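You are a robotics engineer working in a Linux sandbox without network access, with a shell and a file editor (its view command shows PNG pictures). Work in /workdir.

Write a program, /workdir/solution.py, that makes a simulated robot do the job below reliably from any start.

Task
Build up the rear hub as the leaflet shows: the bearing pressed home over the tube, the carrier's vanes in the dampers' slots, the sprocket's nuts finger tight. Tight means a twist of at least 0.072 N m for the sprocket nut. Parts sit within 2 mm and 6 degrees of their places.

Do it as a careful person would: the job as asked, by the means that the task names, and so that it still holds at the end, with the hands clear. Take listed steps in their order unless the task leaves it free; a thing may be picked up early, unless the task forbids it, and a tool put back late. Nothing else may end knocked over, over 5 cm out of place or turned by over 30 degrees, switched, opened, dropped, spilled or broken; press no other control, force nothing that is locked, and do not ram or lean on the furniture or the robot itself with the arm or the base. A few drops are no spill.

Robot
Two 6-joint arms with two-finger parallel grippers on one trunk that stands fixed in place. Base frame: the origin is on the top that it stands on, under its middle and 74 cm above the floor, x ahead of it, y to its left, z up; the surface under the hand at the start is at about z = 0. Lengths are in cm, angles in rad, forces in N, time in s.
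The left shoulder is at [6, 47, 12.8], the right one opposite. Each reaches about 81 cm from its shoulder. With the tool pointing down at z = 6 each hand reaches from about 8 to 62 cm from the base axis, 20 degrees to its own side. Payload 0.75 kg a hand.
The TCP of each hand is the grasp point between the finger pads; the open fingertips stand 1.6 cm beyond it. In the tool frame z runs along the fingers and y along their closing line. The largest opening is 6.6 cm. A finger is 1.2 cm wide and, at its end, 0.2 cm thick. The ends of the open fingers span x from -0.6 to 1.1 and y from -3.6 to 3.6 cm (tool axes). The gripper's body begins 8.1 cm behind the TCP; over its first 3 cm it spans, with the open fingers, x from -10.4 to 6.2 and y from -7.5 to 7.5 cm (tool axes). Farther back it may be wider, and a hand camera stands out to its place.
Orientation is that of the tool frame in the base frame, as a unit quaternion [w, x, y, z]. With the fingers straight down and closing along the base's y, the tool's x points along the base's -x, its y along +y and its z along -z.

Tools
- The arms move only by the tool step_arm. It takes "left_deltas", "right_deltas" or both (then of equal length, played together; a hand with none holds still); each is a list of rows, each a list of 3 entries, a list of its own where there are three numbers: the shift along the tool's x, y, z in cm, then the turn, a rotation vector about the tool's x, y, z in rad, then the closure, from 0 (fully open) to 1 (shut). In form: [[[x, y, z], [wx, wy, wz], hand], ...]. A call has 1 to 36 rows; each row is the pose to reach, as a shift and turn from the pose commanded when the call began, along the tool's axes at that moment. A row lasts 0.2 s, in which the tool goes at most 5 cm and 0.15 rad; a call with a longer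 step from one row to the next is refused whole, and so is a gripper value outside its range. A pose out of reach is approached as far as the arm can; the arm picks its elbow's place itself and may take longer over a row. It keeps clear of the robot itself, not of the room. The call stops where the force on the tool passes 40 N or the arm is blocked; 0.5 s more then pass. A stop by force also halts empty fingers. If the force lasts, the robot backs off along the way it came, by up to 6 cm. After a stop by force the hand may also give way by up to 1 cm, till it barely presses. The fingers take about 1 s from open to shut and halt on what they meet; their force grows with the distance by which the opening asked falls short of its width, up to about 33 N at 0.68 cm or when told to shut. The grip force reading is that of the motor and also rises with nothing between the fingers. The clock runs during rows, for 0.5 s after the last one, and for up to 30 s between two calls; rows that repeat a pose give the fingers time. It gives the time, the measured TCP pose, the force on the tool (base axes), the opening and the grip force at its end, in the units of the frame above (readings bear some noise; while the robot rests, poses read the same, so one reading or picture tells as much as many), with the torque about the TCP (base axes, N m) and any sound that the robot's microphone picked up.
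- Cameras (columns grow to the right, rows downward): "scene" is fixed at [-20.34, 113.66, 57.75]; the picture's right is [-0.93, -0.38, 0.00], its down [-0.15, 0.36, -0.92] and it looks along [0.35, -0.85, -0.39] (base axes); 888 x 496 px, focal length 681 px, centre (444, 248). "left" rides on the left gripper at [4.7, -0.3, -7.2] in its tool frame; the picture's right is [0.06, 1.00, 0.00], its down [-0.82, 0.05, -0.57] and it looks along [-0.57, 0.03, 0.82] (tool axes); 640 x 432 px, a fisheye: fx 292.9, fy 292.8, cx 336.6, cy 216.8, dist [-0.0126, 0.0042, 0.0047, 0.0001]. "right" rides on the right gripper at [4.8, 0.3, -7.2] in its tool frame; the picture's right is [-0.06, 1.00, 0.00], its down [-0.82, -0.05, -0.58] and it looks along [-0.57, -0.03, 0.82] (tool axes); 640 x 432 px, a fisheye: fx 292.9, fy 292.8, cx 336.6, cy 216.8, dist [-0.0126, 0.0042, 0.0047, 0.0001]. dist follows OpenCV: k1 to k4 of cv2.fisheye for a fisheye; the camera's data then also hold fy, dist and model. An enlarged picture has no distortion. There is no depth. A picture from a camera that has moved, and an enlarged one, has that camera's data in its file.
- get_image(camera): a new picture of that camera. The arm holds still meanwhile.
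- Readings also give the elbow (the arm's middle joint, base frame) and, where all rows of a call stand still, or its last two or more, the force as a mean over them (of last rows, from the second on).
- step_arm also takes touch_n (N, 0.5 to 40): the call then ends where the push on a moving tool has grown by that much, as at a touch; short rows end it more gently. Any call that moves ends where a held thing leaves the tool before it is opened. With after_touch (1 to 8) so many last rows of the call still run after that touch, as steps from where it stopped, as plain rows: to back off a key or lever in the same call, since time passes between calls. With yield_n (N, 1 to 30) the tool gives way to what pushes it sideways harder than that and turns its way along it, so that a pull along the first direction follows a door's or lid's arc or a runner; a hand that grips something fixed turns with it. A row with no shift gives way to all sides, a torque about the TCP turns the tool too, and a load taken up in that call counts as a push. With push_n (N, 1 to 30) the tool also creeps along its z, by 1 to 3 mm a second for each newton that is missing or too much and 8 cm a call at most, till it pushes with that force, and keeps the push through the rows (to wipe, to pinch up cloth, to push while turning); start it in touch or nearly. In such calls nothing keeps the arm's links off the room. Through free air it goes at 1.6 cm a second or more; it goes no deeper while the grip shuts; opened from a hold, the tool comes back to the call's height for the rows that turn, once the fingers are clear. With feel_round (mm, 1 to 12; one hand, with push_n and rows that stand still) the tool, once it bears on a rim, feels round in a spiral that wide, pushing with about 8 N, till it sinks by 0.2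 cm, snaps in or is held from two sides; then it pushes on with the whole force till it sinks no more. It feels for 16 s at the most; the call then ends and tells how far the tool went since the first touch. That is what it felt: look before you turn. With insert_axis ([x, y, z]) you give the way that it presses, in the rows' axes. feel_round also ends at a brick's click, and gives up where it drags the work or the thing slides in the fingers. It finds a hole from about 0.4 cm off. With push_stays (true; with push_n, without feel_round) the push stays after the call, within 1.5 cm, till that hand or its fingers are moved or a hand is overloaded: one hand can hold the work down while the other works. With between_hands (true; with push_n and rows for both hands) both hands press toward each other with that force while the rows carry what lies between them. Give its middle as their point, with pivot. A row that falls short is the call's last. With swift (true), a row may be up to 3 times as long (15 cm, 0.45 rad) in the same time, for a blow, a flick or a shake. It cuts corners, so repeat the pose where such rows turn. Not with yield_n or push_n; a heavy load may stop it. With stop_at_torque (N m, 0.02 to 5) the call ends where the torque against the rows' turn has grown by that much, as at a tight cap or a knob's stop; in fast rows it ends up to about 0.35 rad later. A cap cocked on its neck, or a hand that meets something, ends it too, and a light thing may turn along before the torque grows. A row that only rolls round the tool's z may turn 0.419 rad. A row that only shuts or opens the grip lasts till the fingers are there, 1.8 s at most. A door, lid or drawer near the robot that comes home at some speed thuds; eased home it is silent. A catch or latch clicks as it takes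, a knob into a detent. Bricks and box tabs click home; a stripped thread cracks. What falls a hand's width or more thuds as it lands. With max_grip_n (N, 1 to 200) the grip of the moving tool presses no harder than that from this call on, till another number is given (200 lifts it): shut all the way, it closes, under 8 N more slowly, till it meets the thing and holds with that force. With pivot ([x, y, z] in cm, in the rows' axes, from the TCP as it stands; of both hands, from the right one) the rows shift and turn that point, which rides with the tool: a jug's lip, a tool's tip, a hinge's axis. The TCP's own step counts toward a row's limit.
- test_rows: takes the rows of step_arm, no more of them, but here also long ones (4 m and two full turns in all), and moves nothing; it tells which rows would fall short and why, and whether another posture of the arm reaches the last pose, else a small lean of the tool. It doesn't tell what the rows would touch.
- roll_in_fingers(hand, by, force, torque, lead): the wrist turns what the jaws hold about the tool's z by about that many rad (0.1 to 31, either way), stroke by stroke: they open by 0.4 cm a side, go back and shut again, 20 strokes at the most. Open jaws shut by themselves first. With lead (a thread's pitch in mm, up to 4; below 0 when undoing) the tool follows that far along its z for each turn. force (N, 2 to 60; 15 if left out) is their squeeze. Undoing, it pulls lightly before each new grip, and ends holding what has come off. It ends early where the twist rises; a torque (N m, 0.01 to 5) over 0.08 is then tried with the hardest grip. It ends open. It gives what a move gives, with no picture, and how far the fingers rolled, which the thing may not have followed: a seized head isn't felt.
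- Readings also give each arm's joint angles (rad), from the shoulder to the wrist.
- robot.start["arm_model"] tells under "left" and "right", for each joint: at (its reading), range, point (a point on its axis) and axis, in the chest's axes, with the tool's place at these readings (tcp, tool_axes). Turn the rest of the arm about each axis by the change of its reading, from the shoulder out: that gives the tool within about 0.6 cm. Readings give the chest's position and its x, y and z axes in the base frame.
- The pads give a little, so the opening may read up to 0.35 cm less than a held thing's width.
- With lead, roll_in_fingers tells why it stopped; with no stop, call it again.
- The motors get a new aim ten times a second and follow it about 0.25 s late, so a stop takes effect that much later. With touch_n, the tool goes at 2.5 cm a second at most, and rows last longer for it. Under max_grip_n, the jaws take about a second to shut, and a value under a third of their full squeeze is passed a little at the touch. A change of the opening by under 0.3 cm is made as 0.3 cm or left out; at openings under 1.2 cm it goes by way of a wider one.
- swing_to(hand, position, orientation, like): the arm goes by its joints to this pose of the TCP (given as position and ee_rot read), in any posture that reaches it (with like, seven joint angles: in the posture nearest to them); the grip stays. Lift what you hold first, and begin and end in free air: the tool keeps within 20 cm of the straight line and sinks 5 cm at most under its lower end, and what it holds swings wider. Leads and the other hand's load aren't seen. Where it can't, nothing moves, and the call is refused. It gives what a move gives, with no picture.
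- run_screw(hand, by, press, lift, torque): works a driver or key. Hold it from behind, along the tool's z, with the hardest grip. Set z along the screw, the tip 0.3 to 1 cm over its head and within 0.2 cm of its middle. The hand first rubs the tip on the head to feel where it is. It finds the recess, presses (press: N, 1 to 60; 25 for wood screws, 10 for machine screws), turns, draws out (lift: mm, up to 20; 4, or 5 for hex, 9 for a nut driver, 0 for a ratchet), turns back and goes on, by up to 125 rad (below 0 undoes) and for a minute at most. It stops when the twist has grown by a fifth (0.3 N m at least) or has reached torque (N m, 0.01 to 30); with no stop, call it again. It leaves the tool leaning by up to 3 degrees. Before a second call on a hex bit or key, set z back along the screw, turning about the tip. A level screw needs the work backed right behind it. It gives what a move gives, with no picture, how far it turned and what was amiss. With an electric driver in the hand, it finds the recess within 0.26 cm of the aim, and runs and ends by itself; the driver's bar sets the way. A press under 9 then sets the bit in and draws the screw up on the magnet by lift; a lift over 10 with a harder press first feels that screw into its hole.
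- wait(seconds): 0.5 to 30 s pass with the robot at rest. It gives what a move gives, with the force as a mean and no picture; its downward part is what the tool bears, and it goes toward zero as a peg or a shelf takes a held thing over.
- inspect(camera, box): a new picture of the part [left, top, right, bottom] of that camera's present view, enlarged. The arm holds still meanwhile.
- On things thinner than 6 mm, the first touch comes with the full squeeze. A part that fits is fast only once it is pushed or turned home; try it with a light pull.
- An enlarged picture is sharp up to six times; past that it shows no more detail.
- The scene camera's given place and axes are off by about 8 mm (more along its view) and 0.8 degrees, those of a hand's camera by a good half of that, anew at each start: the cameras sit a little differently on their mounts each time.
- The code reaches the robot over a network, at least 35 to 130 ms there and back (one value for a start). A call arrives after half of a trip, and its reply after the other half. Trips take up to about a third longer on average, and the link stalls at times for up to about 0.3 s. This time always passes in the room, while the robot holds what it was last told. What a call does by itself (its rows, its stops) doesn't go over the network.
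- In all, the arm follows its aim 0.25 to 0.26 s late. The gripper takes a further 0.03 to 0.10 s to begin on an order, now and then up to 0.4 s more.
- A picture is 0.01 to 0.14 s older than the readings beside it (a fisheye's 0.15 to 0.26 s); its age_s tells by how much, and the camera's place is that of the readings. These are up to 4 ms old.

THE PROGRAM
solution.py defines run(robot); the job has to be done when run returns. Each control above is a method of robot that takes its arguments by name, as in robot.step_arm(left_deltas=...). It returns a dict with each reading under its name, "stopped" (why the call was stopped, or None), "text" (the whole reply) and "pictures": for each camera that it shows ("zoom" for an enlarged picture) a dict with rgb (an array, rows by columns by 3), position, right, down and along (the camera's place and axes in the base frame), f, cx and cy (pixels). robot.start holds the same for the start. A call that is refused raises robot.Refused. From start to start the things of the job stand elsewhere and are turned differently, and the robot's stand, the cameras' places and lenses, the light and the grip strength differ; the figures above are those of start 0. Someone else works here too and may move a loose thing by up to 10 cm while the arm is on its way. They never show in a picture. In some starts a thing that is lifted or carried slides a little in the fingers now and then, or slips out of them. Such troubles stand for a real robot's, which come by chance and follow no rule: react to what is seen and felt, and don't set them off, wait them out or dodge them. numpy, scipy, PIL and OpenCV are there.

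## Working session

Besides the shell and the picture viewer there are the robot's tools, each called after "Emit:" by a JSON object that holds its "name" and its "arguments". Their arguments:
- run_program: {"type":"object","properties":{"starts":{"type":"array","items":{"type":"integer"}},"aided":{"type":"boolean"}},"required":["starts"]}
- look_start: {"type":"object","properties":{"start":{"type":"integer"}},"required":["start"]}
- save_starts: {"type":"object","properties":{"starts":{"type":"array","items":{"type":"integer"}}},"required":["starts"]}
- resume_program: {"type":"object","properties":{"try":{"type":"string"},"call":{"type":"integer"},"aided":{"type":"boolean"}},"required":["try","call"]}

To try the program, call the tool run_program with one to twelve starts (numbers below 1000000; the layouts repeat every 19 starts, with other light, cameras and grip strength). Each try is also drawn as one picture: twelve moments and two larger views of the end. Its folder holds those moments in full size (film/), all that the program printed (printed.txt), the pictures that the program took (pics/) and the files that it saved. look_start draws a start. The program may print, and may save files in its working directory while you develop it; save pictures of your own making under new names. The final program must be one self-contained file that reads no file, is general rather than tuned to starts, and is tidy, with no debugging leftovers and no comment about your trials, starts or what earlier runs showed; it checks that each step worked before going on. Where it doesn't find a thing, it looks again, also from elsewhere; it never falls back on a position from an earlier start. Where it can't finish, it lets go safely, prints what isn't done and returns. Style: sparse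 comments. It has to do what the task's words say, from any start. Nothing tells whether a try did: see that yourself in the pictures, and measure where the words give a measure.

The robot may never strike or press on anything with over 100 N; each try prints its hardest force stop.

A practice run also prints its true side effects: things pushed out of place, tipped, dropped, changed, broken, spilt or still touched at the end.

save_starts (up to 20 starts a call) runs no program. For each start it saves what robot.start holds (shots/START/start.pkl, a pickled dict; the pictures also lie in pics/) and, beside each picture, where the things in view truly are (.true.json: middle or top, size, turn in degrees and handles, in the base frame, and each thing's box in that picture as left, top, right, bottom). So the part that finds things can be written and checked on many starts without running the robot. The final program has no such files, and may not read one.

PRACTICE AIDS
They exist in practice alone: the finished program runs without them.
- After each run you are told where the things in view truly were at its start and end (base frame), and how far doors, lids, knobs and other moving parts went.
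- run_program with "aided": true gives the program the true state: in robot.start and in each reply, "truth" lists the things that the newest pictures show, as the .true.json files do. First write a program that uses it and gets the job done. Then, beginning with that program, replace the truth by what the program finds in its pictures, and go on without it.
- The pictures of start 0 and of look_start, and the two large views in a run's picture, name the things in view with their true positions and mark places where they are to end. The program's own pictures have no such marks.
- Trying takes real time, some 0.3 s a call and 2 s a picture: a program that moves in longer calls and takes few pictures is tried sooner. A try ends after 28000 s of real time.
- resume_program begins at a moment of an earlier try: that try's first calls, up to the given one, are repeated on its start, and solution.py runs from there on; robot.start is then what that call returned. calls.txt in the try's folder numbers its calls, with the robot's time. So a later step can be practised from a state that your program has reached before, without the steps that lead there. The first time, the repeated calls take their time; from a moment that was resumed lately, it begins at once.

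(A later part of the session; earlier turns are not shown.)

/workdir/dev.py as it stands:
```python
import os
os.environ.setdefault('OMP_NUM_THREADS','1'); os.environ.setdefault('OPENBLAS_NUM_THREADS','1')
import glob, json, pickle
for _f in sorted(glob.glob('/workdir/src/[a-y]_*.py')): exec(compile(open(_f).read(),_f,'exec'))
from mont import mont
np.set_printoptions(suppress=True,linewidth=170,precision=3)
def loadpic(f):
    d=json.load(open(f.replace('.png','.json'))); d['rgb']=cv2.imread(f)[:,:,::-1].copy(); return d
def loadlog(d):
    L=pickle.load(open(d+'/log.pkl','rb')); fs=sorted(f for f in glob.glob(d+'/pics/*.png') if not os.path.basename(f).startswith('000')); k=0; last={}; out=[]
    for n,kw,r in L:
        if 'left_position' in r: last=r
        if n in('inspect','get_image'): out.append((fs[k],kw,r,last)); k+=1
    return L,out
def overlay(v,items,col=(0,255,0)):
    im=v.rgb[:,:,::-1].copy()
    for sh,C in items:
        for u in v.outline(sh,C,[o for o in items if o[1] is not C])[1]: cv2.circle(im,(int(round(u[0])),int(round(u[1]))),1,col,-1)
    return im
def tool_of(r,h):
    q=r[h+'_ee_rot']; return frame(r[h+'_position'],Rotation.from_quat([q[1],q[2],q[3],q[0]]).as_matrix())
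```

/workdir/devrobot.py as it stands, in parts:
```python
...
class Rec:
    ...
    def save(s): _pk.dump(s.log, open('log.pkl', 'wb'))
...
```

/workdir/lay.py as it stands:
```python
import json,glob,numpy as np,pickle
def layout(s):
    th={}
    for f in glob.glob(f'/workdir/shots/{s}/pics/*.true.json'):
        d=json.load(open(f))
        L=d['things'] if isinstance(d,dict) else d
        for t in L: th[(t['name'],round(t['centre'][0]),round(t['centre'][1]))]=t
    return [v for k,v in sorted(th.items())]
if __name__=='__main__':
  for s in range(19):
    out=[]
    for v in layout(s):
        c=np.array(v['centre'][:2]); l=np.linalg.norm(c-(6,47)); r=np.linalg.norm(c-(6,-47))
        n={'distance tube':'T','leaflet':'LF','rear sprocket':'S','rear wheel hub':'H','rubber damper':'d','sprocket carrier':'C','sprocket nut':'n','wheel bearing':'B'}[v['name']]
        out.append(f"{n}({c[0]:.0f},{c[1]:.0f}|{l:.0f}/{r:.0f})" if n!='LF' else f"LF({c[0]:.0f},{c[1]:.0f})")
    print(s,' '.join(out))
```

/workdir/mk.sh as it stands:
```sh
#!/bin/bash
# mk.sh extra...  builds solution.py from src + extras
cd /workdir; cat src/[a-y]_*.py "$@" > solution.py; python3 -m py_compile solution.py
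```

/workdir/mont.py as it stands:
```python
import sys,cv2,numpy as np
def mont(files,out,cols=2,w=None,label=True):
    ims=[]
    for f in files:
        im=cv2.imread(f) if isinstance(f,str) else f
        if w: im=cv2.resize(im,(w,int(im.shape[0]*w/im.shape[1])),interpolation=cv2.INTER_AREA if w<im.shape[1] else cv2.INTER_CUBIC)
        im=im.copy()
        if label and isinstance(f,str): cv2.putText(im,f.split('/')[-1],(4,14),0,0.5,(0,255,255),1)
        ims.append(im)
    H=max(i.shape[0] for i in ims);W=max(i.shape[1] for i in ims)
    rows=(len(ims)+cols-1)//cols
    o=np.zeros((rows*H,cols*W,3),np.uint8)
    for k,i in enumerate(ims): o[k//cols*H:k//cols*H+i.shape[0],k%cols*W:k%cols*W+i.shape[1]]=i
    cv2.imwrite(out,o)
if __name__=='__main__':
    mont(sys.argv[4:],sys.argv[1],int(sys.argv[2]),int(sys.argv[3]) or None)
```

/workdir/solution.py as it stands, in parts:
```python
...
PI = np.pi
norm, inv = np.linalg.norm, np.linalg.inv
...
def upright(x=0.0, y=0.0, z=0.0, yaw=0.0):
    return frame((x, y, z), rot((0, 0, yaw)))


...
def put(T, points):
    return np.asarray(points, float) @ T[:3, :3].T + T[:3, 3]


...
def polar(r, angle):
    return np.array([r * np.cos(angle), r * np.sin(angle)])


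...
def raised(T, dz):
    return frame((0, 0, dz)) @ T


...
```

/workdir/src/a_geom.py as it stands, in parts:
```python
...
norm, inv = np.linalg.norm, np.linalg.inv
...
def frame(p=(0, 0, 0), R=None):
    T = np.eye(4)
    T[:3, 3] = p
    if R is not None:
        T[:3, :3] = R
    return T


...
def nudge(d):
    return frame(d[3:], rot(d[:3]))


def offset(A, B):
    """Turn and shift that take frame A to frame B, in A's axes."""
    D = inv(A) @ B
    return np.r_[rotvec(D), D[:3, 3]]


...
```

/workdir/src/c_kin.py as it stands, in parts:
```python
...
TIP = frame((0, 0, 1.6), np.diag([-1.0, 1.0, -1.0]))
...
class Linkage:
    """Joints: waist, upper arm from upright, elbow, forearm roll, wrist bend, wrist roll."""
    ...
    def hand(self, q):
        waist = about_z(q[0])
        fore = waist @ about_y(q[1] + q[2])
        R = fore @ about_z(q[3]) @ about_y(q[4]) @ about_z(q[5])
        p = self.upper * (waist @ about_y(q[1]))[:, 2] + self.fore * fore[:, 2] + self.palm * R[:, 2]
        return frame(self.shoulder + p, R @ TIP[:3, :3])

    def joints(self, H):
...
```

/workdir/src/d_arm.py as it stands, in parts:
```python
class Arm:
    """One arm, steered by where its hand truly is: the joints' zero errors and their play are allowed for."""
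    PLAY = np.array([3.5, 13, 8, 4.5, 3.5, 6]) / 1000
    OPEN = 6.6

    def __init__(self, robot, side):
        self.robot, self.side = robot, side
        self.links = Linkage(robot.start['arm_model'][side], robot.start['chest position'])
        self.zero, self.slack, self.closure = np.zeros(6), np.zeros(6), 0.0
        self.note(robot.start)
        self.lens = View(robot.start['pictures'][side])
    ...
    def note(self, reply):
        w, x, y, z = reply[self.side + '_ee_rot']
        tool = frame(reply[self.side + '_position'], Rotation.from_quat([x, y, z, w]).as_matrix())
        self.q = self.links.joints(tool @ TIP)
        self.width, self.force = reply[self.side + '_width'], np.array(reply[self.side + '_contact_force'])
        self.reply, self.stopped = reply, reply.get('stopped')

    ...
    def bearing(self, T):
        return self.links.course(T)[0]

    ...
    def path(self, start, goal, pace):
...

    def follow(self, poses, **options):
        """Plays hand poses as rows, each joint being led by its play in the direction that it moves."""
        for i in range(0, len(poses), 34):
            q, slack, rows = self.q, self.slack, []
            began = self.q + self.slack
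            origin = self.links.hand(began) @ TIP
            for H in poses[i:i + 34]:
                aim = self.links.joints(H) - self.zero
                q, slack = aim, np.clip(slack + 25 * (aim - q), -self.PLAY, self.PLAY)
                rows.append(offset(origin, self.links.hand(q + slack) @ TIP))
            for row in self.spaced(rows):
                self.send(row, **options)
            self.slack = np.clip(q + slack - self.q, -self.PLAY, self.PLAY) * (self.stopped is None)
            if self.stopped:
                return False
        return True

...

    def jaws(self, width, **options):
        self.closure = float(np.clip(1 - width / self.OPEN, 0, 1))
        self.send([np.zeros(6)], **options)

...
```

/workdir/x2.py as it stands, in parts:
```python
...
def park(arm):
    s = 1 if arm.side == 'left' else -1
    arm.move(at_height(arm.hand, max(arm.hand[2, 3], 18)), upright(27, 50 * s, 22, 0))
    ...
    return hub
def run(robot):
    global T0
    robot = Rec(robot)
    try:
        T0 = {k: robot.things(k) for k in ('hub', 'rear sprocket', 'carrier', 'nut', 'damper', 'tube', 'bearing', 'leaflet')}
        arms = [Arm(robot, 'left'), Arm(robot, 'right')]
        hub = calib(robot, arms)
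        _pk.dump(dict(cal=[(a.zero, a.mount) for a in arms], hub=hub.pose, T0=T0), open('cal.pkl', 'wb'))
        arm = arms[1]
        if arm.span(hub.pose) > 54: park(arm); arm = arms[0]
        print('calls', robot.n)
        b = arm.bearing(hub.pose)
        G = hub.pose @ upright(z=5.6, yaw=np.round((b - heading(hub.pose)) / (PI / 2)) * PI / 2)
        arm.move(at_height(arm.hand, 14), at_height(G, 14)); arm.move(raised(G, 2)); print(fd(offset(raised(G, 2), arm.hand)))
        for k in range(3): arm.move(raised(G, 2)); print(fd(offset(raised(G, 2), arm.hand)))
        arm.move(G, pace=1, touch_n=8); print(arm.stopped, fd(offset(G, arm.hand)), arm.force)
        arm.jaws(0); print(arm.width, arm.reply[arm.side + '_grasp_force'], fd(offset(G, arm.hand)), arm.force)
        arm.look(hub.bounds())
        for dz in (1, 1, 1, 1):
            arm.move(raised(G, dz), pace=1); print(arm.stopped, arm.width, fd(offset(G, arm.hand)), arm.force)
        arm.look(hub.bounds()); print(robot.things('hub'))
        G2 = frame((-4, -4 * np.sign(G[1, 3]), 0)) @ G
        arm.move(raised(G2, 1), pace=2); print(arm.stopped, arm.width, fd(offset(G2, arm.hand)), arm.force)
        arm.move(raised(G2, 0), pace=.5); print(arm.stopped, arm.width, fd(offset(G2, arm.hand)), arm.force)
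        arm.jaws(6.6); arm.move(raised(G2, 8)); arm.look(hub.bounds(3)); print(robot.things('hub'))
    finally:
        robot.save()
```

Emit:
{"name": "run_program", "arguments": {"starts": [6,12], "aided": true}}

```text
start 6: the program crashed; ended at 92 s after 63 calls; force stops 0; side effects: none; picture: runs/008_start6/film.png
truly, at the start (base frame, cm): rear wheel hub middle [27.5, 6.0, 3.5], turned -80.0 degrees; distance tube middle [20.5, -8.3, 2.4], turned 4.0 degrees; rubber damper middle [28.7, -28.6, 1.2], turned 147.0 degrees; rubber damper middle [13.2, -29.7, 1.2], turned 88.0 degrees; rubber damper middle [48.9, -26.6, 1.2], turned -113.0 degrees; rubber damper middle [7.7, -12.3, 1.2], turned -134.0 degrees; sprocket carrier middle [39.5, -11.8, 2.3], turned -77.0 degrees; rear sprocket middle [34.5, 26.0, 2.5], turned -90.0 degrees; wheel bearing middle [43.5, -35.0, 0.6], turned 125.0 degrees; sprocket nut middle [20.1, 33.7, 0.5], turned 14.0 degrees; sprocket nut middle [36.4, 18.5, 0.5], turned -49.0 degrees; sprocket nut middle [11.3, -3.9, 0.5], turned 103.0 degrees; sprocket nut middle [10.6, 20.2, 0.5], turned 57.0 degrees; leaflet middle [59.6, 13.6, 13.3], turned -93.0 degrees
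truly, at the end (base frame, cm): rear wheel hub middle [23.5, 2.0, 3.5], turned -80.0 degrees; distance tube middle [20.5, -8.3, 2.4], turned 4.0 degrees; rubber damper middle [28.7, -28.6, 1.2], turned 147.0 degrees; rubber damper middle [13.2, -29.7, 1.2], turned 88.0 degrees; rubber damper middle [48.9, -26.6, 1.2], turned -113.0 degrees; rubber damper middle [7.7, -12.3, 1.2], turned -134.0 degrees; sprocket carrier middle [39.5, -11.8, 2.3], turned -77.0 degrees; rear sprocket middle [34.5, 26.0, 2.5], turned -90.0 degrees; wheel bearing middle [43.5, -35.0, 0.6], turned 125.0 degrees; sprocket nut middle [20.1, 33.7, 0.5], turned 14.0 degrees; sprocket nut middle [36.4, 18.5, 0.5], turned -49.0 degrees; sprocket nut middle [11.3, -3.9, 0.5], turned 103.0 degrees; sprocket nut middle [10.6, 20.2, 0.5], turned 57.0 degrees; leaflet middle [59.6, 13.6, 13.3], turned -93.0 degrees
core 0.80 [0.42 -0.41 2.31 deg | -0.59 -0.38 -0.04] miss [-0.17 0.15 0.04 deg | -0.09 0.15 -0.06]
[5.685 2.778 2.206 1.94  2.847 1.888 5.622 2.374 1.245 1.272] right [-0.899 -0.266  0.211  2.339  0.947  2.942] [0.47 0.29 0.10 deg | 0.17 0.24 0.08] (39.16 -11.68 0.00 | -76.9 tilt 0.0) (39.50 -11.80 0.00 | -77.0 tilt 0.0)
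(27.23 6.07 0.00 | -80.0 tilt 0.0) (27.50 6.00 0.00 | -80.0 tilt 0.0)
calls 46
[-0.01 0.93 -0.21 deg | -0.03 0.03 -0.42]
[-0.43 0.71 0.44 deg | -0.08 -0.14 -0.83]
[-0.08 -0.21 0.11 deg | -0.04 -0.01 -0.05]
[0.08 -0.22 -0.22 deg | 0.05 -0.01 0.20]
None [-0.04 0.29 0.39 deg | 0.02 -0.04 -0.07] [-0.4  0.3  0.6]
4.79 33.3 [-0.04 0.29 0.40 deg | -0.04 0.07 -0.16] [0.4 0.1 7.7]
None 4.79 [-0.37 1.53 0.07 deg | -0.43 -0.32 -0.12] [ -0.7   1.4 -16.6]
None 4.79 [-0.49 0.96 -0.28 deg | -0.22 -0.13 0.19] [  0.4   1.1 -18.4]
None 4.79 [-0.18 0.62 0.22 deg | 0.01 0.04 0.50] [  0.3  -2.4 -19.1]
None 4.79 [-0.10 0.69 -0.44 deg | 0.08 -0.19 0.46] [  3.4  -7.2 -18.4]
[{'name': 'rear wheel hub', 'centre': [27.3, 5.8, 4.1], 'size': [14.4, 14.4, 7.0], 'yaw': -81.0, 'tilt': 1, 'foot_top_z': [0.5, 7.8]}]
None 4.79 [0.48 -1.67 -0.23 deg | 0.16 -0.50 2.60] [ -0.5   1.5 -15.6]
None 4.79 [0.18 0.04 -0.20 deg | -0.08 0.08 -0.05] [ -0.7   1.3 -14.1]
Traceback (most recent call last):
  File "solution.py", line 702, in run
    arm.jaws(6.6); arm.move(raised(G2, 8)); arm.look(hub.bounds(3)); print(robot.things('hub'))
                   ~~~~~~~~^^^^^^^^^^^^^^^
  File "solution.py", line 520, in move
    return self.follow(poses[1:], **options)
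           ~~~~~~~~~~~^^^^^^^^^^^^^^^^^^^^^^
  File "solution.py", line 502, in follow
    self.send(row, **options)
    ~~~~~~~~~^^^^^^^^^^^^^^^^
  File "solution.py", line 514, in send
    self.note(self.robot.step_arm(**{self.side + '_deltas': rows}, **options))
              ~~~~~~~~~~~~~~~~~~~^^^^^^^^^^^^^^^^^^^^^^^^^^^^^^^^^^^^^^^^^^^^
  File "solution.py", line 634, in call
    r = getattr(s.r, name)(**kw); s.n += 1; s.npic += len(r.get('pictures', {})); s.see(r)
Refused: row 1 steps farther than a row can; nothing moved

start 12: the program crashed; ended at 95 s after 63 calls; force stops 0; side effects: none; picture: runs/008_start12/film.png
truly, at the start (base frame, cm): rear wheel hub middle [32.9, 3.6, 3.5], turned 92.0 degrees; distance tube middle [31.1, -33.2, 2.4], turned -149.0 degrees; rubber damper middle [45.7, -34.7, 1.2], turned 89.0 degrees; rubber damper middle [19.6, -13.0, 1.2], turned -8.0 degrees; rubber damper middle [21.0, -29.3, 1.2], turned -55.0 degrees; rubber damper middle [40.5, -40.8, 1.2], turned 89.0 degrees; sprocket carrier middle [31.9, -15.6, 2.3], turned -78.0 degrees; rear sprocket middle [34.5, 21.0, 2.5], turned -90.0 degrees; wheel bearing middle [20.3, 0.4, 0.6], turned 46.0 degrees; sprocket nut middle [15.7, 22.7, 0.5], turned -118.0 degrees; sprocket nut middle [14.8, 1.0, 0.5], turned 144.0 degrees; sprocket nut middle [34.7, 28.4, 0.5], turned 147.0 degrees; sprocket nut middle [21.9, 6.4, 0.5], turned -68.0 degrees; leaflet middle [57.5, -6.4, 13.3], turned -80.0 degrees
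truly, at the end (base frame, cm): rear wheel hub middle [28.8, -0.4, 4.1], turned 94.0 degrees; distance tube middle [31.1, -33.2, 2.4], turned -149.0 degrees; rubber damper middle [45.7, -34.7, 1.2], turned 89.0 degrees; rubber damper middle [19.6, -13.0, 1.2], turned -8.0 degrees; rubber damper middle [21.0, -29.3, 1.2], turned -55.0 degrees; rubber damper middle [40.5, -40.8, 1.2], turned 89.0 degrees; sprocket carrier middle [31.9, -15.6, 2.3], turned -78.0 degrees; rear sprocket middle [34.5, 21.0, 2.5], turned -90.0 degrees; wheel bearing middle [20.2, 0.4, 0.6], turned 46.0 degrees; sprocket nut middle [15.7, 22.7, 0.5], turned -118.0 degrees; sprocket nut middle [14.8, 1.0, 0.5], turned 144.0 degrees; sprocket nut middle [34.7, 28.4, 0.5], turned 147.0 degrees; sprocket nut middle [21.9, 6.4, 0.5], turned -68.0 degrees; leaflet middle [57.5, -6.4, 13.3], turned -80.0 degrees
 0 score 0.78 [-0.19 0.08 0.28 deg | 0.16 -0.07 0.07] miss [-0.27 -0.39 0.39 deg | 0.14 0.01 -0.08]
[4.545 2.295 2.597 1.502 1.882 3.236 3.296 8.357 3.192 1.277] right [-0.101 -0.069  0.263 -0.18   0.375 -4.086] [-0.10 -0.03 0.33 deg | -0.30 0.16 -1.37] (31.81 -15.81 0.00 | -78.3 tilt 0.0) (31.90 -15.60 0.00 | -78.0 tilt 0.0)
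(32.96 3.38 0.00 | 91.4 tilt 0.0) (32.90 3.60 0.00 | 92.0 tilt 0.0)
calls 46
[-0.37 0.64 -0.17 deg | -0.00 -0.25 -0.38]
[-0.29 0.23 -0.15 deg | 0.00 -0.11 -0.55]
[0.11 -0.01 0.49 deg | -0.03 0.12 -0.28]
[-0.37 -0.17 0.32 deg | 0.04 0.01 0.01]
None [0.05 -0.25 -0.32 deg | 0.06 -0.01 0.06] [ 0.6 -0.2  0.9]
4.79 33.4 [0.06 -0.09 -0.56 deg | 0.06 0.01 -0.06] [-0.8  1.2  4.6]
None 4.79 [-0.52 1.29 -0.10 deg | -0.40 -0.21 -0.04] [ -1.8   2.4 -15.6]
None 4.79 [-0.61 0.56 0.35 deg | -0.02 -0.09 0.79] [ -1.2   2.6 -17.7]
None 4.79 [-0.04 0.16 -0.04 deg | 0.13 0.12 0.65] [  1.6  -2.6 -15.9]
None 4.79 [-0.37 0.65 0.37 deg | -0.09 -0.12 0.36] [  4.1  -5.1 -16. ]
[{'name': 'rear wheel hub', 'centre': [32.8, 3.7, 3.9], 'size': [14.4, 14.4, 7.0], 'yaw': 93.0, 'tilt': 1, 'foot_top_z': [0.3, 7.5]}]
None 4.79 [0.15 -0.48 -0.22 deg | 0.19 -0.45 1.79] [ -2.6   5.  -17.5]
None 4.82 [0.72 -1.22 0.15 deg | 0.27 0.15 1.07] [ 0.4 -1.3 -3.9]
Traceback (most recent call last):
  File "solution.py", line 702, in run
    arm.jaws(6.6); arm.move(raised(G2, 8)); arm.look(hub.bounds(3)); print(robot.things('hub'))
                   ~~~~~~~~^^^^^^^^^^^^^^^
  File "solution.py", line 520, in move
    return self.follow(poses[1:], **options)
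           ~~~~~~~~~~~^^^^^^^^^^^^^^^^^^^^^^
  File "solution.py", line 502, in follow
    self.send(row, **options)
    ~~~~~~~~~^^^^^^^^^^^^^^^^
  File "solution.py", line 514, in send
    self.note(self.robot.step_arm(**{self.side + '_deltas': rows}, **options))
              ~~~~~~~~~~~~~~~~~~~^^^^^^^^^^^^^^^^^^^^^^^^^^^^^^^^^^^^^^^^^^^^
  File "solution.py", line 634, in call
    r = getattr(s.r, name)(**kw); s.n += 1; s.npic += len(r.get('pictures', {})); s.see(r)
Refused: row 1 steps farther than a row can; nothing moved
```

```bash
cd /workdir && cat > f3.py <<'E'
import sys
exec(open('/workdir/dev.py').read())
d=sys.argv[1]; h=sys.argv[2]
L=pickle.load(open(d+'/log.pkl','rb')); st=L[0][2]
lk=Linkage(st['arm_model'][h],st['chest position'])
C=tool_of(st,h); q=lk.joints(C@TIP); c=q.copy()
for i,(n,kw,r) in enumerate(L):
    if n=='step_arm' and h+'_deltas' in kw:
        row=kw[h+'_deltas'][-1]; C=C@nudge(np.r_[row[1],row[0]])
        c2=lk.joints(C@TIP); q2=lk.joints(tool_of(r,h)@TIP)
        f=lambda a:' '.join('%6.1f'%x for x in np.clip(a*1e3,-999,999))
        print('%3d %2d'%(i,len(kw[h+'_deltas'])),'dc',f(c2-c),'| dq',f(q2-q),'| c-q',f(c2-q2),r[h+'_contact_force'],r['stopped'] or '')
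        c,q=c2,q2
E
python3 f3.py runs/008_start6 left; python3 f3.py runs/008_start6 right;  python3 f3.py runs/008_start12 left; cat runs/008_start6/printed.txt | head -16
```

```text
  1 12 dc  758.8 -636.2  626.8   -5.8   -7.6  757.2 | dq  768.1 -632.3  630.6  -17.4  -13.4  765.3 | c-q   -9.4   -3.9   -3.8   11.6    5.7   -8.1 [2.9, 0.3, 1.2] 
  3  1 dc    0.0    0.0    0.0    0.0    0.0    0.0 | dq    3.5   -6.9    6.1   -0.6   -3.2    3.5 | c-q  -12.8    3.0   -9.9   12.3    8.9  -11.6 [0.8, 0.0, -0.1] 
  5  1 dc    0.0    0.0    0.0    0.0    0.0    0.0 | dq    0.7    1.1   -0.8    0.3    1.7    0.7 | c-q  -13.5    1.9   -9.2   11.9    7.2  -12.3 [0.9, 0.3, 0.7] 
  7  1 dc    0.0    0.0    0.0    0.0    0.0    0.0 | dq   -0.4   -0.4    0.6    0.0   -0.2   -0.4 | c-q  -13.2    2.3   -9.8   11.9    7.5  -11.9 [0.4, -0.3, 0.3] 
 15  9 dc -804.7  289.5 -100.9   13.0 -277.3 -171.8 | dq -810.0  281.2 -100.8   24.2 -267.5 -179.2 | c-q   -7.9   10.5   -9.8    0.8   -2.3   -4.5 [-1.0, 1.0, -0.1] 
 16  1 dc   -2.6  -26.0   16.0   -9.0   -3.5    1.9 | dq   -6.2  -10.0    4.8   -5.7   -7.5   -5.2 | c-q   -4.2   -5.5    1.4   -2.6    1.6    2.7 [1.1, -1.5, 0.6] 
 18 14 dc  -12.1  285.1  -95.4   17.0 -101.2 -999.0 | dq  -17.8  271.5  -86.4   15.8  -99.2 -999.0 | c-q    1.4    8.1   -7.5   -1.4   -0.4    0.3 [-2.3, 1.1, -0.5] 
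 19  1 dc    9.2  -26.0   16.0   -9.0    7.0   12.0 | dq    5.1   -7.6    5.7   -2.9    1.0    6.1 | c-q    5.5  -10.3    2.8   -7.5    5.6    6.2 [1.5, -2.3, 0.4] 
 21 25 dc   50.0  -31.6   35.6   -6.0  -12.2  999.0 | dq   55.1  -32.5   37.1  -16.6   -9.8  999.0 | c-q    0.3   -9.4    1.3    3.1    3.2    1.8 [2.5, -1.4, 0.7] 
 22  1 dc   -7.0   20.4  -16.0   10.4    7.0  -12.0 | dq   -5.5    2.5   -5.8   15.2    5.3  -10.3 | c-q   -1.2    8.5   -8.9   -1.7    4.9    0.1 [-2.0, 1.3, -1.7] 
 24 15 dc  -37.1  159.8 -285.0   -8.6  330.5 -999.0 | dq  -36.3  160.6 -287.8   -8.7  331.0 -999.0 | c-q   -2.0    7.7   -6.1   -1.7    4.3   -4.5 [-2.7, 2.1, -1.0] 
 25  1 dc   -0.4  -26.0   16.0    9.0   -7.0   12.0 | dq    0.5   -1.4    5.0    8.0   -0.9    4.2 | c-q   -2.8  -16.9    4.9   -0.7   -1.8    3.4 [3.6, -2.3, 0.2] 
 27 10 dc -445.2 -189.2  145.1   10.2 -462.9  -31.1 | dq -446.8 -196.1  152.1   19.4 -466.2  -34.5 | c-q   -1.2  -10.0   -2.1   -9.9    1.5    6.8 [1.3, -2.3, -0.2] 
 28  1 dc    7.0   26.0  -16.0  -15.6    7.0   13.2 | dq    0.4    9.4  -10.7   -9.5    8.8   11.4 | c-q    5.4    6.6   -7.4  -16.0   -0.2    8.6 [-1.4, 2.4, -1.0] 
 30 17 dc  999.0 -478.2  283.1   -7.7  501.8  146.5 | dq  999.0 -469.4  278.5  -36.7  494.4  168.2 | c-q  -12.5   -2.3   -2.8   13.0    7.2  -13.1 [1.3, 0.6, 1.1] 
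 47 20 dc -999.0  881.7 -711.3   11.6 -158.4  154.9 | dq -999.0  872.9 -703.9   33.8 -156.8  135.0 | c-q    0.1    6.5  -10.2   -9.2    5.6    6.9 [-0.9, 2.7, -0.8] 
 48  2 dc    6.2   44.4  153.7   -9.2 -195.3    1.9 | dq    5.0   48.4  128.4   -3.1 -178.6    2.5 | c-q    1.3    2.4   15.2  -15.3  -11.2    6.3 [0.1, -0.7, 1.2] 
 49  1 dc    1.6  -26.1    8.9   -4.9   -9.7  -12.0 | dq    0.7    0.1   14.1   -8.5  -15.6   -8.2 | c-q    2.2  -23.8    9.9  -11.7   -5.2    2.5 [1.9, -2.7, 0.1] 
 50  1 dc    0.9  -14.9  -15.7    9.1    6.9   11.8 | dq    1.9  -17.5    0.8    1.0   -0.4    7.3 | c-q    1.2  -21.2   -6.6   -3.7    2.1    7.1 [0.9, -1.1, -0.8] 
 51  1 dc   -7.2   26.0   -6.4    2.6    6.5   -0.9 | dq   -1.8   -0.4   -8.1    2.7    7.4    3.1 | c-q   -4.2    5.2   -4.9   -3.8    1.2    3.1 [-0.8, 2.5, 0.5] 
 52  3 dc    6.6   25.1   51.0   -5.0  -63.8  -10.9 | dq   -0.7   29.6   31.9    0.8  -52.5  -11.6 | c-q    3.1    0.7   14.1   -9.6  -10.1    3.8 [-0.4, 0.3, 0.6] 
 53  1 dc    0.0    0.0    0.0    0.0    0.0    0.0 | dq    2.5    0.1    3.1   -0.0   -3.2    2.5 | c-q    0.6    0.7   11.1   -9.5   -6.9    1.3 [0.4, 0.1, 7.7] 
 55  2 dc   -7.8  -37.6  -30.9   -3.9   33.0    9.3 | dq   -6.0   -0.3   -0.6    0.9   23.3   -0.5 | c-q   -1.3  -36.7  -19.2  -14.4    2.8   11.1 [-0.7, 1.4, -16.6] 
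 56  2 dc    7.3  -15.7  -14.2   -2.2    2.6    6.6 | dq    4.9   -1.9   -8.3   -5.1    1.4   12.6 | c-q    1.1  -50.5  -25.0  -11.4    4.1    5.1 [0.4, 1.1, -18.4] 
 57  1 dc   -3.1  -13.9   -5.9    9.1    1.2  -12.1 | dq    0.6    0.2  -11.3    3.4    3.8   -9.2 | c-q   -2.6  -64.6  -19.6   -5.7    1.4    2.3 [0.3, -2.4, -19.1] 
 58  1 dc   -3.7  -14.1   16.3   -3.3   -7.2   11.9 | dq   -6.1    0.9   -0.1    1.9   -0.0    4.8 | c-q   -0.3  -79.6   -3.3  -10.9   -5.8    9.3 [3.4, -7.2, -18.4] 
 60  3 dc -114.8   77.8 -122.4    4.4   49.1 -129.6 | dq -119.0   16.8 -101.8    1.0   42.8 -122.8 | c-q    3.9  -18.5  -23.9   -7.6    0.5    2.5 [-0.5, 1.5, -15.6] 
 61  8 dc   11.9   45.8   29.4   -3.8  -34.0   12.3 | dq   12.6   44.0   18.7    0.3  -32.4   11.8 | c-q    3.3  -16.8  -13.1  -11.7   -1.1    3.1 [-0.7, 1.3, -14.1] 
 62  1 dc    0.0    0.0    0.0    0.0    0.0    0.0 | dq    1.7   -1.0   -5.2   -0.5   -1.0    1.9 | c-q    1.6  -15.8   -7.9  -11.2   -0.1    1.2 [-0.3, 0.2, -1.9] 
  2 19 dc -999.0 -999.0  999.0    6.2 -231.5 -999.0 | dq -999.0 -999.0  999.0   20.1 -237.8 -999.0 | c-q   14.9   -2.9   -3.9  -13.9    6.3   17.6 [1.9, 0.4, 0.4] 
  9  1 dc    0.0    0.0    0.0    0.0    0.0    0.0 | dq   -3.9   -0.3    1.9    3.0    5.0   -3.7 | c-q   18.8   -2.6   -5.8  -16.9    1.3   21.3 [1.4, -0.2, 0.7] 
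 11  1 dc    0.0    0.0    0.0    0.0    0.0    0.0 | dq    0.4   -0.4    0.6    0.0   -0.2    0.4 | c-q   18.5   -2.2   -6.5  -16.9    1.5   20.9 [1.3, -1.3, -0.3] 
 13  1 dc    0.0    0.0    0.0    0.0    0.0    0.0 | dq   -0.1   -0.3    0.2   -0.0    0.1   -0.1 | c-q   18.5   -1.8   -6.7  -16.9    1.4   21.0 [1.3, -0.8, -0.1] 
 31 14 dc  960.7  708.6 -660.3  -19.2 -130.2  156.4 | dq  977.1  692.3 -650.9  -30.3 -132.7  177.9 | c-q    2.1   14.5  -16.1   -5.8    3.9   -0.6 [-2.2, -2.5, -1.6] 
 32  1 dc   -6.6  -26.1   -6.6    8.9    0.1  -11.9 | dq   -1.1    0.1  -14.6    1.0    5.5  -10.1 | c-q   -3.5  -11.7   -8.1    2.1   -1.5   -2.4 [0.6, 0.6, 0.5] 
 34 15 dc   -0.6  295.1 -212.8  -46.9   18.7 -999.0 | dq   -2.8  271.2 -207.3  -41.5   14.3 -999.0 | c-q   -1.2   12.1  -13.6   -3.3    2.9   -5.3 [-3.2, -2.6, -1.1] 
 35  1 dc    7.0  -26.1   16.4    8.9   -7.3   -1.8 | dq    1.1    1.7   -1.6    9.6   -2.9   -3.0 | c-q    4.7  -15.7    4.5   -3.9   -1.5   -4.0 [2.6, 3.1, 1.0] 
 37 26 dc   53.3  -24.8   42.4   -6.2  -18.5  999.0 | dq   54.9  -23.4   44.1   -6.8  -19.7  999.0 | c-q    3.1  -17.1    2.7   -3.3   -0.3    1.0 [1.2, 1.2, 0.0] 
 38  1 dc   -7.0   -1.4  -16.1    9.0    7.0  -12.0 | dq   -2.0   -1.8   -1.3    5.2    0.7   -2.5 | c-q   -1.9  -16.7  -12.0    0.5    6.1   -8.5 [0.3, -0.4, -1.1] 
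 40 15 dc  -32.4   95.7 -212.7    2.5  246.5 -999.0 | dq  -34.2   68.7 -214.5    7.8  252.0 -999.0 | c-q   -0.1   10.3  -10.3   -4.8    0.5   -1.7 [-3.8, -2.5, -1.3] 
 41  1 dc    7.0    0.4   16.2   -9.1   -7.1   12.0 | dq    2.5    2.0    0.4   -9.3   -4.5    9.6 | c-q    4.3    8.7    5.6   -4.5   -2.0    0.7 [-0.8, -0.7, 1.5] 
 43  8 dc  361.1 -228.1  315.5   10.1 -510.5  -21.1 | dq  368.6 -201.2  315.1   -2.5 -507.2  -14.7 | c-q   -3.2  -18.3    6.0    8.0   -5.4   -5.7 [1.7, 3.8, 1.4] 
 44  1 dc   -8.7   -0.9  -16.0    6.5   -2.0   12.0 | dq   -4.0   -1.4   -0.4    1.7   -2.0    7.5 | c-q   -8.0  -17.8   -9.6   12.8   -5.4   -1.2 [0.5, 0.7, -1.6] 
 46 22 dc -999.0 -785.9  736.1    5.1  384.0 -177.6 | dq -999.0 -798.1  729.7   37.8  370.5 -200.4 | c-q   19.6   -5.5   -3.2  -19.9    8.0   21.5 [2.6, -0.3, 0.1] 
  1 14 dc  999.0 -613.1  803.6   -2.6 -214.7  999.0 | dq  999.0 -602.4  800.7  -15.9 -211.4  999.0 | c-q  -14.1  -10.7    2.9   13.3   -3.3  -12.9 [2.0, -0.8, 1.1] 
  3  1 dc    0.0    0.0    0.0    0.0    0.0    0.0 | dq    6.1   -3.7    3.4   -4.9   -4.8    8.0 | c-q  -20.3   -6.9   -0.4   18.2    1.5  -20.9 [2.1, 0.3, 0.8] 
  5  1 dc    0.0    0.0    0.0    0.0    0.0    0.0 | dq    0.1   -0.3    0.6    0.0   -0.2    0.1 | c-q  -20.4   -6.6   -1.0   18.2    1.7  -21.0 [0.7, 1.0, -0.1] 
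  7  1 dc    0.0    0.0    0.0    0.0    0.0    0.0 | dq    0.0   -0.0    0.3    0.0   -0.3    0.0 | c-q  -20.4   -6.6   -1.3   18.2    2.0  -21.0 [0.5, -0.3, -0.7] 
 15 11 dc -906.3  384.9 -201.2   12.8 -259.8 -170.7 | dq -929.5  366.3 -193.4   28.0 -249.8 -196.6 | c-q    2.9   12.0   -9.1    3.0   -8.0    4.9 [-1.6, 1.8, -0.2] 
 16  1 dc   10.1  -26.1    0.0   -8.9   -9.5   14.1 | dq    4.6   -5.2    0.1   -2.6  -11.0    7.6 | c-q    8.4   -8.9   -9.2   -3.3   -6.5   11.5 [0.3, 0.2, -2.1] 
 18 15 dc  -16.2  298.7 -131.9   33.2  -25.9 -999.0 | dq   -5.9  284.4 -134.7   27.9  -33.3 -999.0 | c-q   -1.8    5.4   -6.4    2.0    0.9   -3.6 [-1.6, 2.3, -1.2] 
 19  1 dc   -2.5  -26.0   16.2   -9.0    3.3   -1.7 | dq   -2.9   -5.7    3.9   -2.8    0.9   -4.0 | c-q   -1.4  -15.0    6.0   -4.2    3.3   -1.4 [2.7, -2.7, -0.1] 
 21 25 dc   59.4  -22.6   23.3   -3.7  -10.2  999.0 | dq   57.9  -22.0   23.8   -9.4   -6.2  999.0 | c-q    0.1  -15.6    5.5    1.6   -0.7    5.1 [2.1, -1.3, -0.1] 
 22  1 dc   -7.0   -0.8   -8.2    9.0    7.0  -12.0 | dq   -0.8   -0.1   -0.8    2.4    6.5   -1.4 | c-q   -6.0  -16.4   -1.9    8.2   -0.2   -5.5 [1.0, -0.4, -0.5] 
 24 15 dc  -40.6  172.2 -299.9    6.0  346.4 -999.0 | dq  -44.5  147.2 -288.8   14.3  338.7 -999.0 | c-q   -2.1    8.6  -13.0   -0.1    7.4   -5.1 [-2.8, 2.3, -1.6] 
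 25  1 dc    6.9  -25.9   -2.8   -9.1    3.8   10.2 | dq    1.8    1.5  -10.8   -9.2   11.8    2.3 | c-q    3.0  -18.7   -5.1    0.1   -0.5    2.8 [0.4, -0.1, -2.1] 
 27  8 dc -278.8 -159.3  153.6   14.9 -486.2    2.2 | dq -275.2 -161.6  144.4   20.7 -481.5    5.6 | c-q   -0.5  -16.5    4.1   -5.7   -5.1   -0.6 [2.2, -3.4, 0.9] 
 28  1 dc    7.0   26.0  -16.2  -16.4   -3.9  -10.6 | dq    0.8    0.5    1.0  -10.7   -8.1  -13.0 | c-q    5.7    9.1  -13.0  -11.4   -0.9    1.8 [-1.2, 2.5, -0.4] 
 30 18 dc  999.0 -622.7  470.8  -14.5  463.6  157.8 | dq  999.0 -609.0  461.9  -40.8  450.5  177.3 | c-q  -16.9   -4.6   -4.1   14.8   12.3  -17.8 [2.7, -0.3, 1.0] 
 47 21 dc -999.0  999.0 -999.0   15.9  -21.7  374.8 | dq -999.0  999.0 -999.0   35.8   -6.9  354.2 | c-q    1.0    7.0   -9.0   -5.1   -2.6    2.8 [-2.9, 4.2, -1.4] 
 48  2 dc    8.9   20.7  182.3   -9.1 -206.5    1.5 | dq    5.5   18.9  164.9   -4.2 -197.5   -0.1 | c-q    4.4    8.8    8.4   -9.9  -11.5    4.4 [0.5, -0.3, 0.4] 
 49  1 dc    4.2  -26.4    3.0    1.3   -6.8    1.1 | dq    3.2   -1.8    8.8   -2.2  -13.8    3.3 | c-q    5.5  -15.8    2.6   -6.4   -4.5    2.2 [1.4, -2.4, -1.3] 
 50  1 dc    1.0   -7.1  -15.5    7.8    7.3  -12.1 | dq    2.6   -4.3   -1.6    3.9   -1.2   -9.3 | c-q    3.9  -18.5  -11.3   -2.5    4.0   -0.6 [1.8, -2.5, -0.1] 
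 51  1 dc   -7.0   -2.5   -5.1   -8.9    8.6   12.0 | dq    1.1   -0.6   -8.6   -8.8   11.0    5.6 | c-q   -4.2  -20.4   -7.8   -2.6    1.6    5.7 [-0.6, 0.8, -2.1] 
 52  3 dc   -3.1   39.9   56.3    8.9  -63.1    1.7 | dq   -2.9   11.7   45.8    5.8  -62.4    7.2 | c-q   -4.4    7.8    2.6    0.5    0.9    0.2 [0.6, -0.2, 0.9] 
 53  1 dc    0.0    0.0    0.0    0.0    0.0    0.0 | dq   -0.2    3.3   -1.6    1.5    0.7    3.7 | c-q   -4.1    4.5    4.2   -1.0    0.3   -3.5 [-0.8, 1.2, 4.6] 
 55  2 dc    7.5  -35.6  -33.5   -2.1   34.0  -15.8 | dq   -0.7    2.0   -4.2    3.5   28.1   -9.5 | c-q    4.1  -33.1  -25.2   -6.6    6.1   -9.8 [-1.8, 2.4, -15.6] 
 56  2 dc    1.3  -11.5  -15.3   -6.8    2.7    3.2 | dq    1.6   -0.6  -27.4   -8.0   17.7   -4.7 | c-q    3.7  -44.0  -13.0   -5.4   -8.9   -1.9 [-1.2, 2.6, -17.7] 
 57  1 dc   -7.1  -11.0   16.3    9.4  -15.0    8.5 | dq    0.0    0.8    3.3    5.2  -15.2    5.9 | c-q   -3.4  -55.8   -0.1   -1.1   -8.7    0.7 [1.6, -2.6, -15.9] 
 58  1 dc   -0.5  -11.8    8.9   -9.0    6.8  -12.0 | dq   -1.7   -1.1   12.0   -0.7   -0.6   -8.7 | c-q   -2.2  -66.4   -3.2   -9.4   -1.4   -2.5 [4.1, -5.1, -16.0] 
 60  3 dc -105.8   81.7 -133.9    7.0   52.6 -106.9 | dq -111.9   40.3 -119.5   -1.2   57.5 -101.3 | c-q    3.9  -25.0  -17.6   -1.2   -6.3   -8.0 [-2.6, 5.0, -17.5] 
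 61  6 dc    8.9   21.0   36.3    8.4  -35.0   12.2 | dq    8.1    3.7   18.0    4.0  -37.5    1.0 | c-q    4.7   -7.8    0.8    3.2   -3.7    3.1 [0.4, -1.3, -3.9] 
 62  1 dc    0.0    0.0    0.0    0.0    0.0    0.0 | dq    4.1    2.7   -3.2   -1.4    4.2   -4.1 | c-q    0.6  -10.5    4.0    4.6   -7.9    7.2 [-0.4, -0.6, -0.4] 
left True [0.97, 1.0, 0.99] [0.30 0.07 -0.49 deg | 0.44 0.05 -0.29]
right True [0.98, 0.99, 0.97] [0.41 0.35 0.02 deg | 0.16 0.25 0.11]
left sprocket 0 score 0.87 [1.23 -0.39 1.74 deg | 0.23 0.37 0.29] miss [-0.02 -0.07 0.10 deg | -0.03 -0.11 -0.08]
left sprocket 0 score 0.84 [-0.13 0.30 0.03 deg | -0.07 -0.09 -0.03] miss [0.31 -0.26 -0.38 deg | -0.04 0.06 -0.19]
left sprocket 0 score 0.91 [0.16 0.42 -0.21 deg | 0.08 0.09 -0.08] miss [-0.01 0.26 0.18 deg | -0.08 0.05 -0.00]
left sprocket 0 score 0.87 [0.18 0.48 -0.19 deg | -0.12 0.05 -0.07] miss [0.22 0.41 -0.15 deg | 0.06 0.12 -0.23]
left sprocket 0 score 0.75 [-0.46 0.21 0.37 deg | -0.04 -0.69 -0.13] miss [0.28 0.24 -0.17 deg | -0.01 0.03 -0.01]
[5.87  2.775 2.219 2.012 2.624] left [ 0.    -0.152  0.299 -0.689  0.817  2.293] [0.34 0.12 -0.52 deg | 0.42 0.04 -0.30] (34.01 25.89 2.20 | -90.5 tilt 0.0) (34.50 26.00 2.20 | -90.0 tilt 0.0)
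right carrier 0 score 0.74 [2.26 -1.75 3.84 deg | 0.01 0.89 0.06] miss [-0.44 0.31 0.23 deg | 0.10 -0.04 -0.12]
right carrier 0 score 0.79 [0.09 0.50 0.06 deg | 0.00 -0.11 -0.08] miss [-0.11 -0.36 -0.06 deg | 0.05 -0.17 -0.01]
right carrier 0 score 0.75 [-0.52 0.21 -0.10 deg | 0.13 0.11 0.04] miss [0.02 0.09 -0.22 deg | -0.02 -0.00 -0.00]
right carrier 0.1 score 0.79 [-0.27 -0.03 0.03 deg | 0.06 -0.09 -0.04] miss [-0.15 0.01 -0.14 deg | 0.02 -0.03 0.02]
right carrier 0 score 0.80 [0.42 -0.41 2.31 deg | -0.59 -0.38 -0.04] miss [-0.17 0.15 0.04 deg | -0.09 0.15 -0.06]
[5.685 2.778 2.206 1.94  2.847 1.888 5.622 2.374 1.245 1.272] right [-0.899 -0.266  0.211  2.339  0.947  2.942] [0.47 0.29 0.10 deg | 0.17 0.24 0.08] (39.16 -11.68 0.00 | -76.9 tilt 0.0) (39.50 -11.80 0.00 | -77.0 tilt 0.0)
(27.23 6.07 0.00 | -80.0 tilt 0.0) (27.50 6.00 0.00 | -80.0 tilt 0.0)
calls 46
```

```bash
cd /workdir && cat > f4.py <<'E'
import sys
exec(open('/workdir/dev.py').read())
for d,h in (('runs/008_start6','left'),('runs/008_start6','right'),('runs/008_start12','left')):
    L=pickle.load(open(d+'/log.pkl','rb')); st=L[0][2]
    lk=Linkage(st['arm_model'][h],st['chest position']); D=[];P=[]
    sg=np.array([-1,1,1,-1,1,-1]) if h=='left' else np.array([1,1,1,1,1,1])
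    for i,(n,kw,r) in enumerate(L):
        if h+'_position' in r:
            q=lk.joints(tool_of(r,h)@TIP); j=np.delete(r[h+'_joint angles'],2)*sg
            D.append(q-j); P.append((j,tool_of(r,h)@TIP,r['chest position']))
    D=np.array(D)*1e3; print(h,D.mean(0),D.std(0))
    off=np.array([0,.197,-.197,0,0,0])
    def res(x): return np.concatenate([offset(H,frame(x[6:9])@lk.hand(j+off+x[:6]))*[20,20,20,1,1,1] for j,H,c in P])
    o=least_squares(res,np.zeros(9)); print(o.x*[1e3,1e3,1e3,1e3,1e3,1e3,1,1,1],o.fun.reshape(-1,6).std(0))
    print(np.array([c for j,H,c in P]).std(0))
    if h=='right': print(D[:30].round(1))
E
python3 f4.py
```

```text
left [  -0.112  195.901 -196.551   -0.507   -0.234   -0.829] [0.829 0.824 0.984 1.052 1.02  1.094]
[ 0.276 -1.66   0.83  -0.597  0.051 -0.374  0.018 -0.017 -0.007] [0.02  0.025 0.018 0.021 0.028 0.026]
[0. 0. 0.]
right [  -0.951  195.755 -196.583    0.727    0.039   -0.4  ] [1.131 0.55  1.078 1.029 1.073 0.973]
[-0.987 -0.477 -1.434  0.856  1.258 -0.423 -0.016 -0.002 -0.033] [0.018 0.023 0.017 0.027 0.024 0.03 ]
[0. 0. 0.]
[[  -0.2  195.2 -194.7   -1.7   -1.8   -0.7]
 [  -0.4  195.5 -194.8   -2.    -0.9   -0.4]
 [  -1.7  196.  -195.8    1.4   -0.6   -1.9]
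 [  -2.   195.  -194.4    1.4   -1.    -2.1]
 [  -1.3  195.6 -196.2    1.1    0.1   -1.5]
 [  -0.7  196.2 -197.     1.1    0.3   -0.9]
 [  -2.6  195.7 -195.9    0.4    1.4   -1.6]
 [  -2.2  196.3 -197.3    0.4    1.2   -1.2]
 [  -2.3  196.  -197.     0.4    1.3   -1.3]
 [  -2.4  195.6 -196.5    0.4    1.    -1.4]
 [  -2.4  195.6 -196.5    0.4    1.    -1.4]
 [  -2.6  195.  -197.3    0.4    0.6   -1.5]
 [  -1.6  194.9 -197.9    0.4    1.3   -0.6]
 [  -1.8  196.2 -197.1    2.4    1.1   -0.7]
 [  -1.8  196.2 -197.1    2.4    1.1   -0.7]
 [  -1.9  195.9 -196.9    2.4    1.2   -0.8]
 [  -1.9  195.9 -196.9    2.4    1.2   -0.8]
 [  -1.9  195.5 -197.7    2.4    1.3   -0.9]
 [  -1.9  195.5 -197.7    2.4    1.3   -0.9]
 [  -1.9  195.5 -197.7    2.4    1.3   -0.9]
 [  -0.2  196.3 -194.9    0.1   -1.4   -0.4]
 [  -1.3  196.4 -195.5    1.1   -0.9    0.5]
 [  -1.1  194.6 -194.8    1.6   -0.6    2.1]
 [  -2.   196.3 -196.5    2.2    0.5    0. ]
 [  -1.1  195.9 -198.4    0.3    2.8    1.4]
 [  -1.1  196.1 -194.7   -1.4   -1.5    0.9]
 [  -0.3  194.9 -194.2   -0.6   -0.5    0.9]
 [   0.3  194.9 -196.8    1.1   -0.     0.6]
 [   0.9  196.8 -196.6   -0.4   -1.2    0.8]
 [  -0.   196.3 -197.     0.3    0.8    0.3]]
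left [  -0.165  195.428 -195.058   -0.655   -1.01    -0.996] [0.789 1.06  1.339 1.042 1.276 1.186]
[ 0.449 -0.957  3.409 -0.749 -3.035 -0.343 -0.022 -0.015  0.062] [0.021 0.026 0.021 0.023 0.023 0.03 ]
[0. 0. 0.]
```

```bash
cd /workdir && cat > f4.py <<'E'
import sys
exec(open('/workdir/dev.py').read())
for d,h in (('runs/006_start6','left'),('runs/006_start6','right'),('runs/006_start12','left')):
    L,pics=loadlog(d); st=L[0][2]
    lk=Linkage(st['arm_model'][h],st['chest position']); P=[]
    sg=np.array([-1,1,1,-1,1,-1]) if h=='left' else np.array([1,1,1,1,1,1])
    off=np.array([0,.1962,-.1962,0,0,0])
    for f,kw,r,last in pics:
        if kw['camera']==h:
            p=r['pictures'].get('zoom') or r['pictures'][h]
            P.append((lk.hand(np.delete(last[h+'_joint angles'],2)*sg+off),tool_of(last,h)@TIP,frame(p['position'],np.array([p['right'],p['down'],p['along']]).T)))
    for a,b in ((0,1),(0,2),(1,2)):
        M=inv(P[0][a])@P[0][b]; E=np.array([offset(p[a]@M,p[b]) for p in P]); print(h,len(P),a,b,1.48*np.median(abs(E-np.median(E,0)),0)*[1e3,1e3,1e3,10,10,10])
E
python3 f4.py
```

```text
left 41 0 1 [1.295 1.023 1.021 0.276 0.287 0.27 ]
left 41 0 2 [0.7   0.848 0.773 0.3   0.263 0.214]
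left 41 1 2 [1.169 0.973 1.057 0.181 0.271 0.188]
right 44 0 1 [1.114 1.207 1.168 0.257 0.265 0.294]
right 44 0 2 [1.052 0.875 0.577 0.541 0.836 0.543]
right 44 1 2 [1.313 0.883 1.081 0.399 0.81  0.516]
left 41 0 1 [1.378 0.905 1.496 0.318 0.36  0.331]
left 41 0 2 [1.007 1.285 0.879 0.268 0.294 0.329]
left 41 1 2 [1.1   1.57  1.323 0.344 0.187 0.206]
```

```bash
cd /workdir
python3 - <<'E'
s=open('/workdir/src/d_arm.py').read()
a=s.index('    def follow('); b=s.index('    def jaws(')
s=s[:a]+'''    def follow(self, poses, hold=1, **options):
        """Plays hand poses as rows, each joint being led by its play in the direction that it moves."""
        for i in range(0, len(poses), 21):
            before = turned = self.q
            slack, rows = self.slack, []
            origin = last = self.links.hand(before + slack) @ TIP
            for H in poses[i:i + 21]:
                aim = self.links.joints(H) - self.zero
                moves = abs(aim - turned) > 0.0025
                slack, turned = np.where(moves, np.sign(aim - turned) * self.PLAY, slack), np.where(moves, aim, turned)
                step = offset(last, self.links.hand(aim + slack) @ TIP)
                n = int(max(norm(step[:3]) / 0.145, norm(step[3:]) / 4.8)) + 1
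                rows += [offset(origin, last @ nudge(step * (k + 1) / n)) for k in range(n)]
                last = last @ nudge(step)
            self.send((rows + rows[-1:] * hold)[:36], **options)
            moved = abs(self.q - before) > 0.003
            self.slack = np.where(moved, slack, np.clip(aim + slack - self.q, -self.PLAY, self.PLAY))
            if self.stopped:
                return False
        return True

    def send(self, rows, **options):
        rows = [[list(map(float, r[3:])), list(map(float, r[:3])), self.closure] for r in rows]
        self.note(self.robot.step_arm(**{self.side + '_deltas': rows}, **options))

    def move(self, *goals, pace=4.0, **options):
        poses = [self.hand]
        for goal in goals:
            poses += self.path(poses[-1], goal, pace)
        return self.follow(poses[1:], **options)

    def run_up(self, goal, share):
        """A pose from which every large joint goes one way to the goal, so that friction costs no accuracy."""
        return frame((*polar(0.25 * share, self.bearing(goal) + PI / 2), share)) @ goal

    def trim(self, goal, point=(0, 0, 0), **options):
        """Shifts the hand, without turning it, so that a point of it comes where the goal has it."""
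        return self.move(frame(put(goal, point) - put(self.hand, point)) @ self.hand, pace=0.5, **options)

'''+s[b:]
s=s.replace("PLAY = np.array([3.5, 13, 8, 4.5, 3.5, 6]) / 1000","PLAY = np.array([2.5, 12, 7.5, 2, 2, 2]) / 1000")
open('/workdir/src/d_arm.py','w').write(s)
s=open('/workdir/x2.py').read()
open('/workdir/x2a.py','w').write(s[:s.index('def run(robot)')])
E
cat > x3.py <<'E'
def run(robot):
    robot = Rec(robot)
    rng = np.random.default_rng(1)
    try:
        arms = [Arm(robot, 'left'), Arm(robot, 'right')]
        for a in arms: park(a)
        for arm in arms:
            s = 1 if arm.side == 'left' else -1
            E = []
            for k in range(7):
                r = (30, 40, 46, 50, 52, 54, 48)[k]; b = -s * rng.uniform(1.0, 1.2)
                G = frame(arm.links.shoulder * (1, 1, 0)) @ upright(*polar(r, b), 11, b + rng.uniform(-1, 1))
                arm.move(arm.run_up(G, 2.5), arm.run_up(G, 1.0), pace=3); e0 = offset(arm.run_up(G, 1), arm.hand)
                arm.trim(G); e1 = offset(G, arm.hand)
                arm.move(raised(G, -1), pace=.5); e2 = offset(raised(G, -1), arm.hand)
                arm.move(raised(G, -2), pace=.5); e3 = offset(raised(G, -2), arm.hand)
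                E.append([[np.degrees(norm(e[:2])), np.degrees(abs(e[2])), 10 * norm(e[3:5]), 10 * e[5]] for e in (e0, e1, e2, e3)])
            E = np.array(E); print(arm.side, 'rms', np.sqrt((E ** 2).mean(0)).round(2).tolist(), 'max xy', E[:, :, 2].max(0).round(1))
            park(arm)
    finally:
        robot.save()
E
./mk.sh devrobot.py x2a.py x3.py
```

```text
(no output)
```

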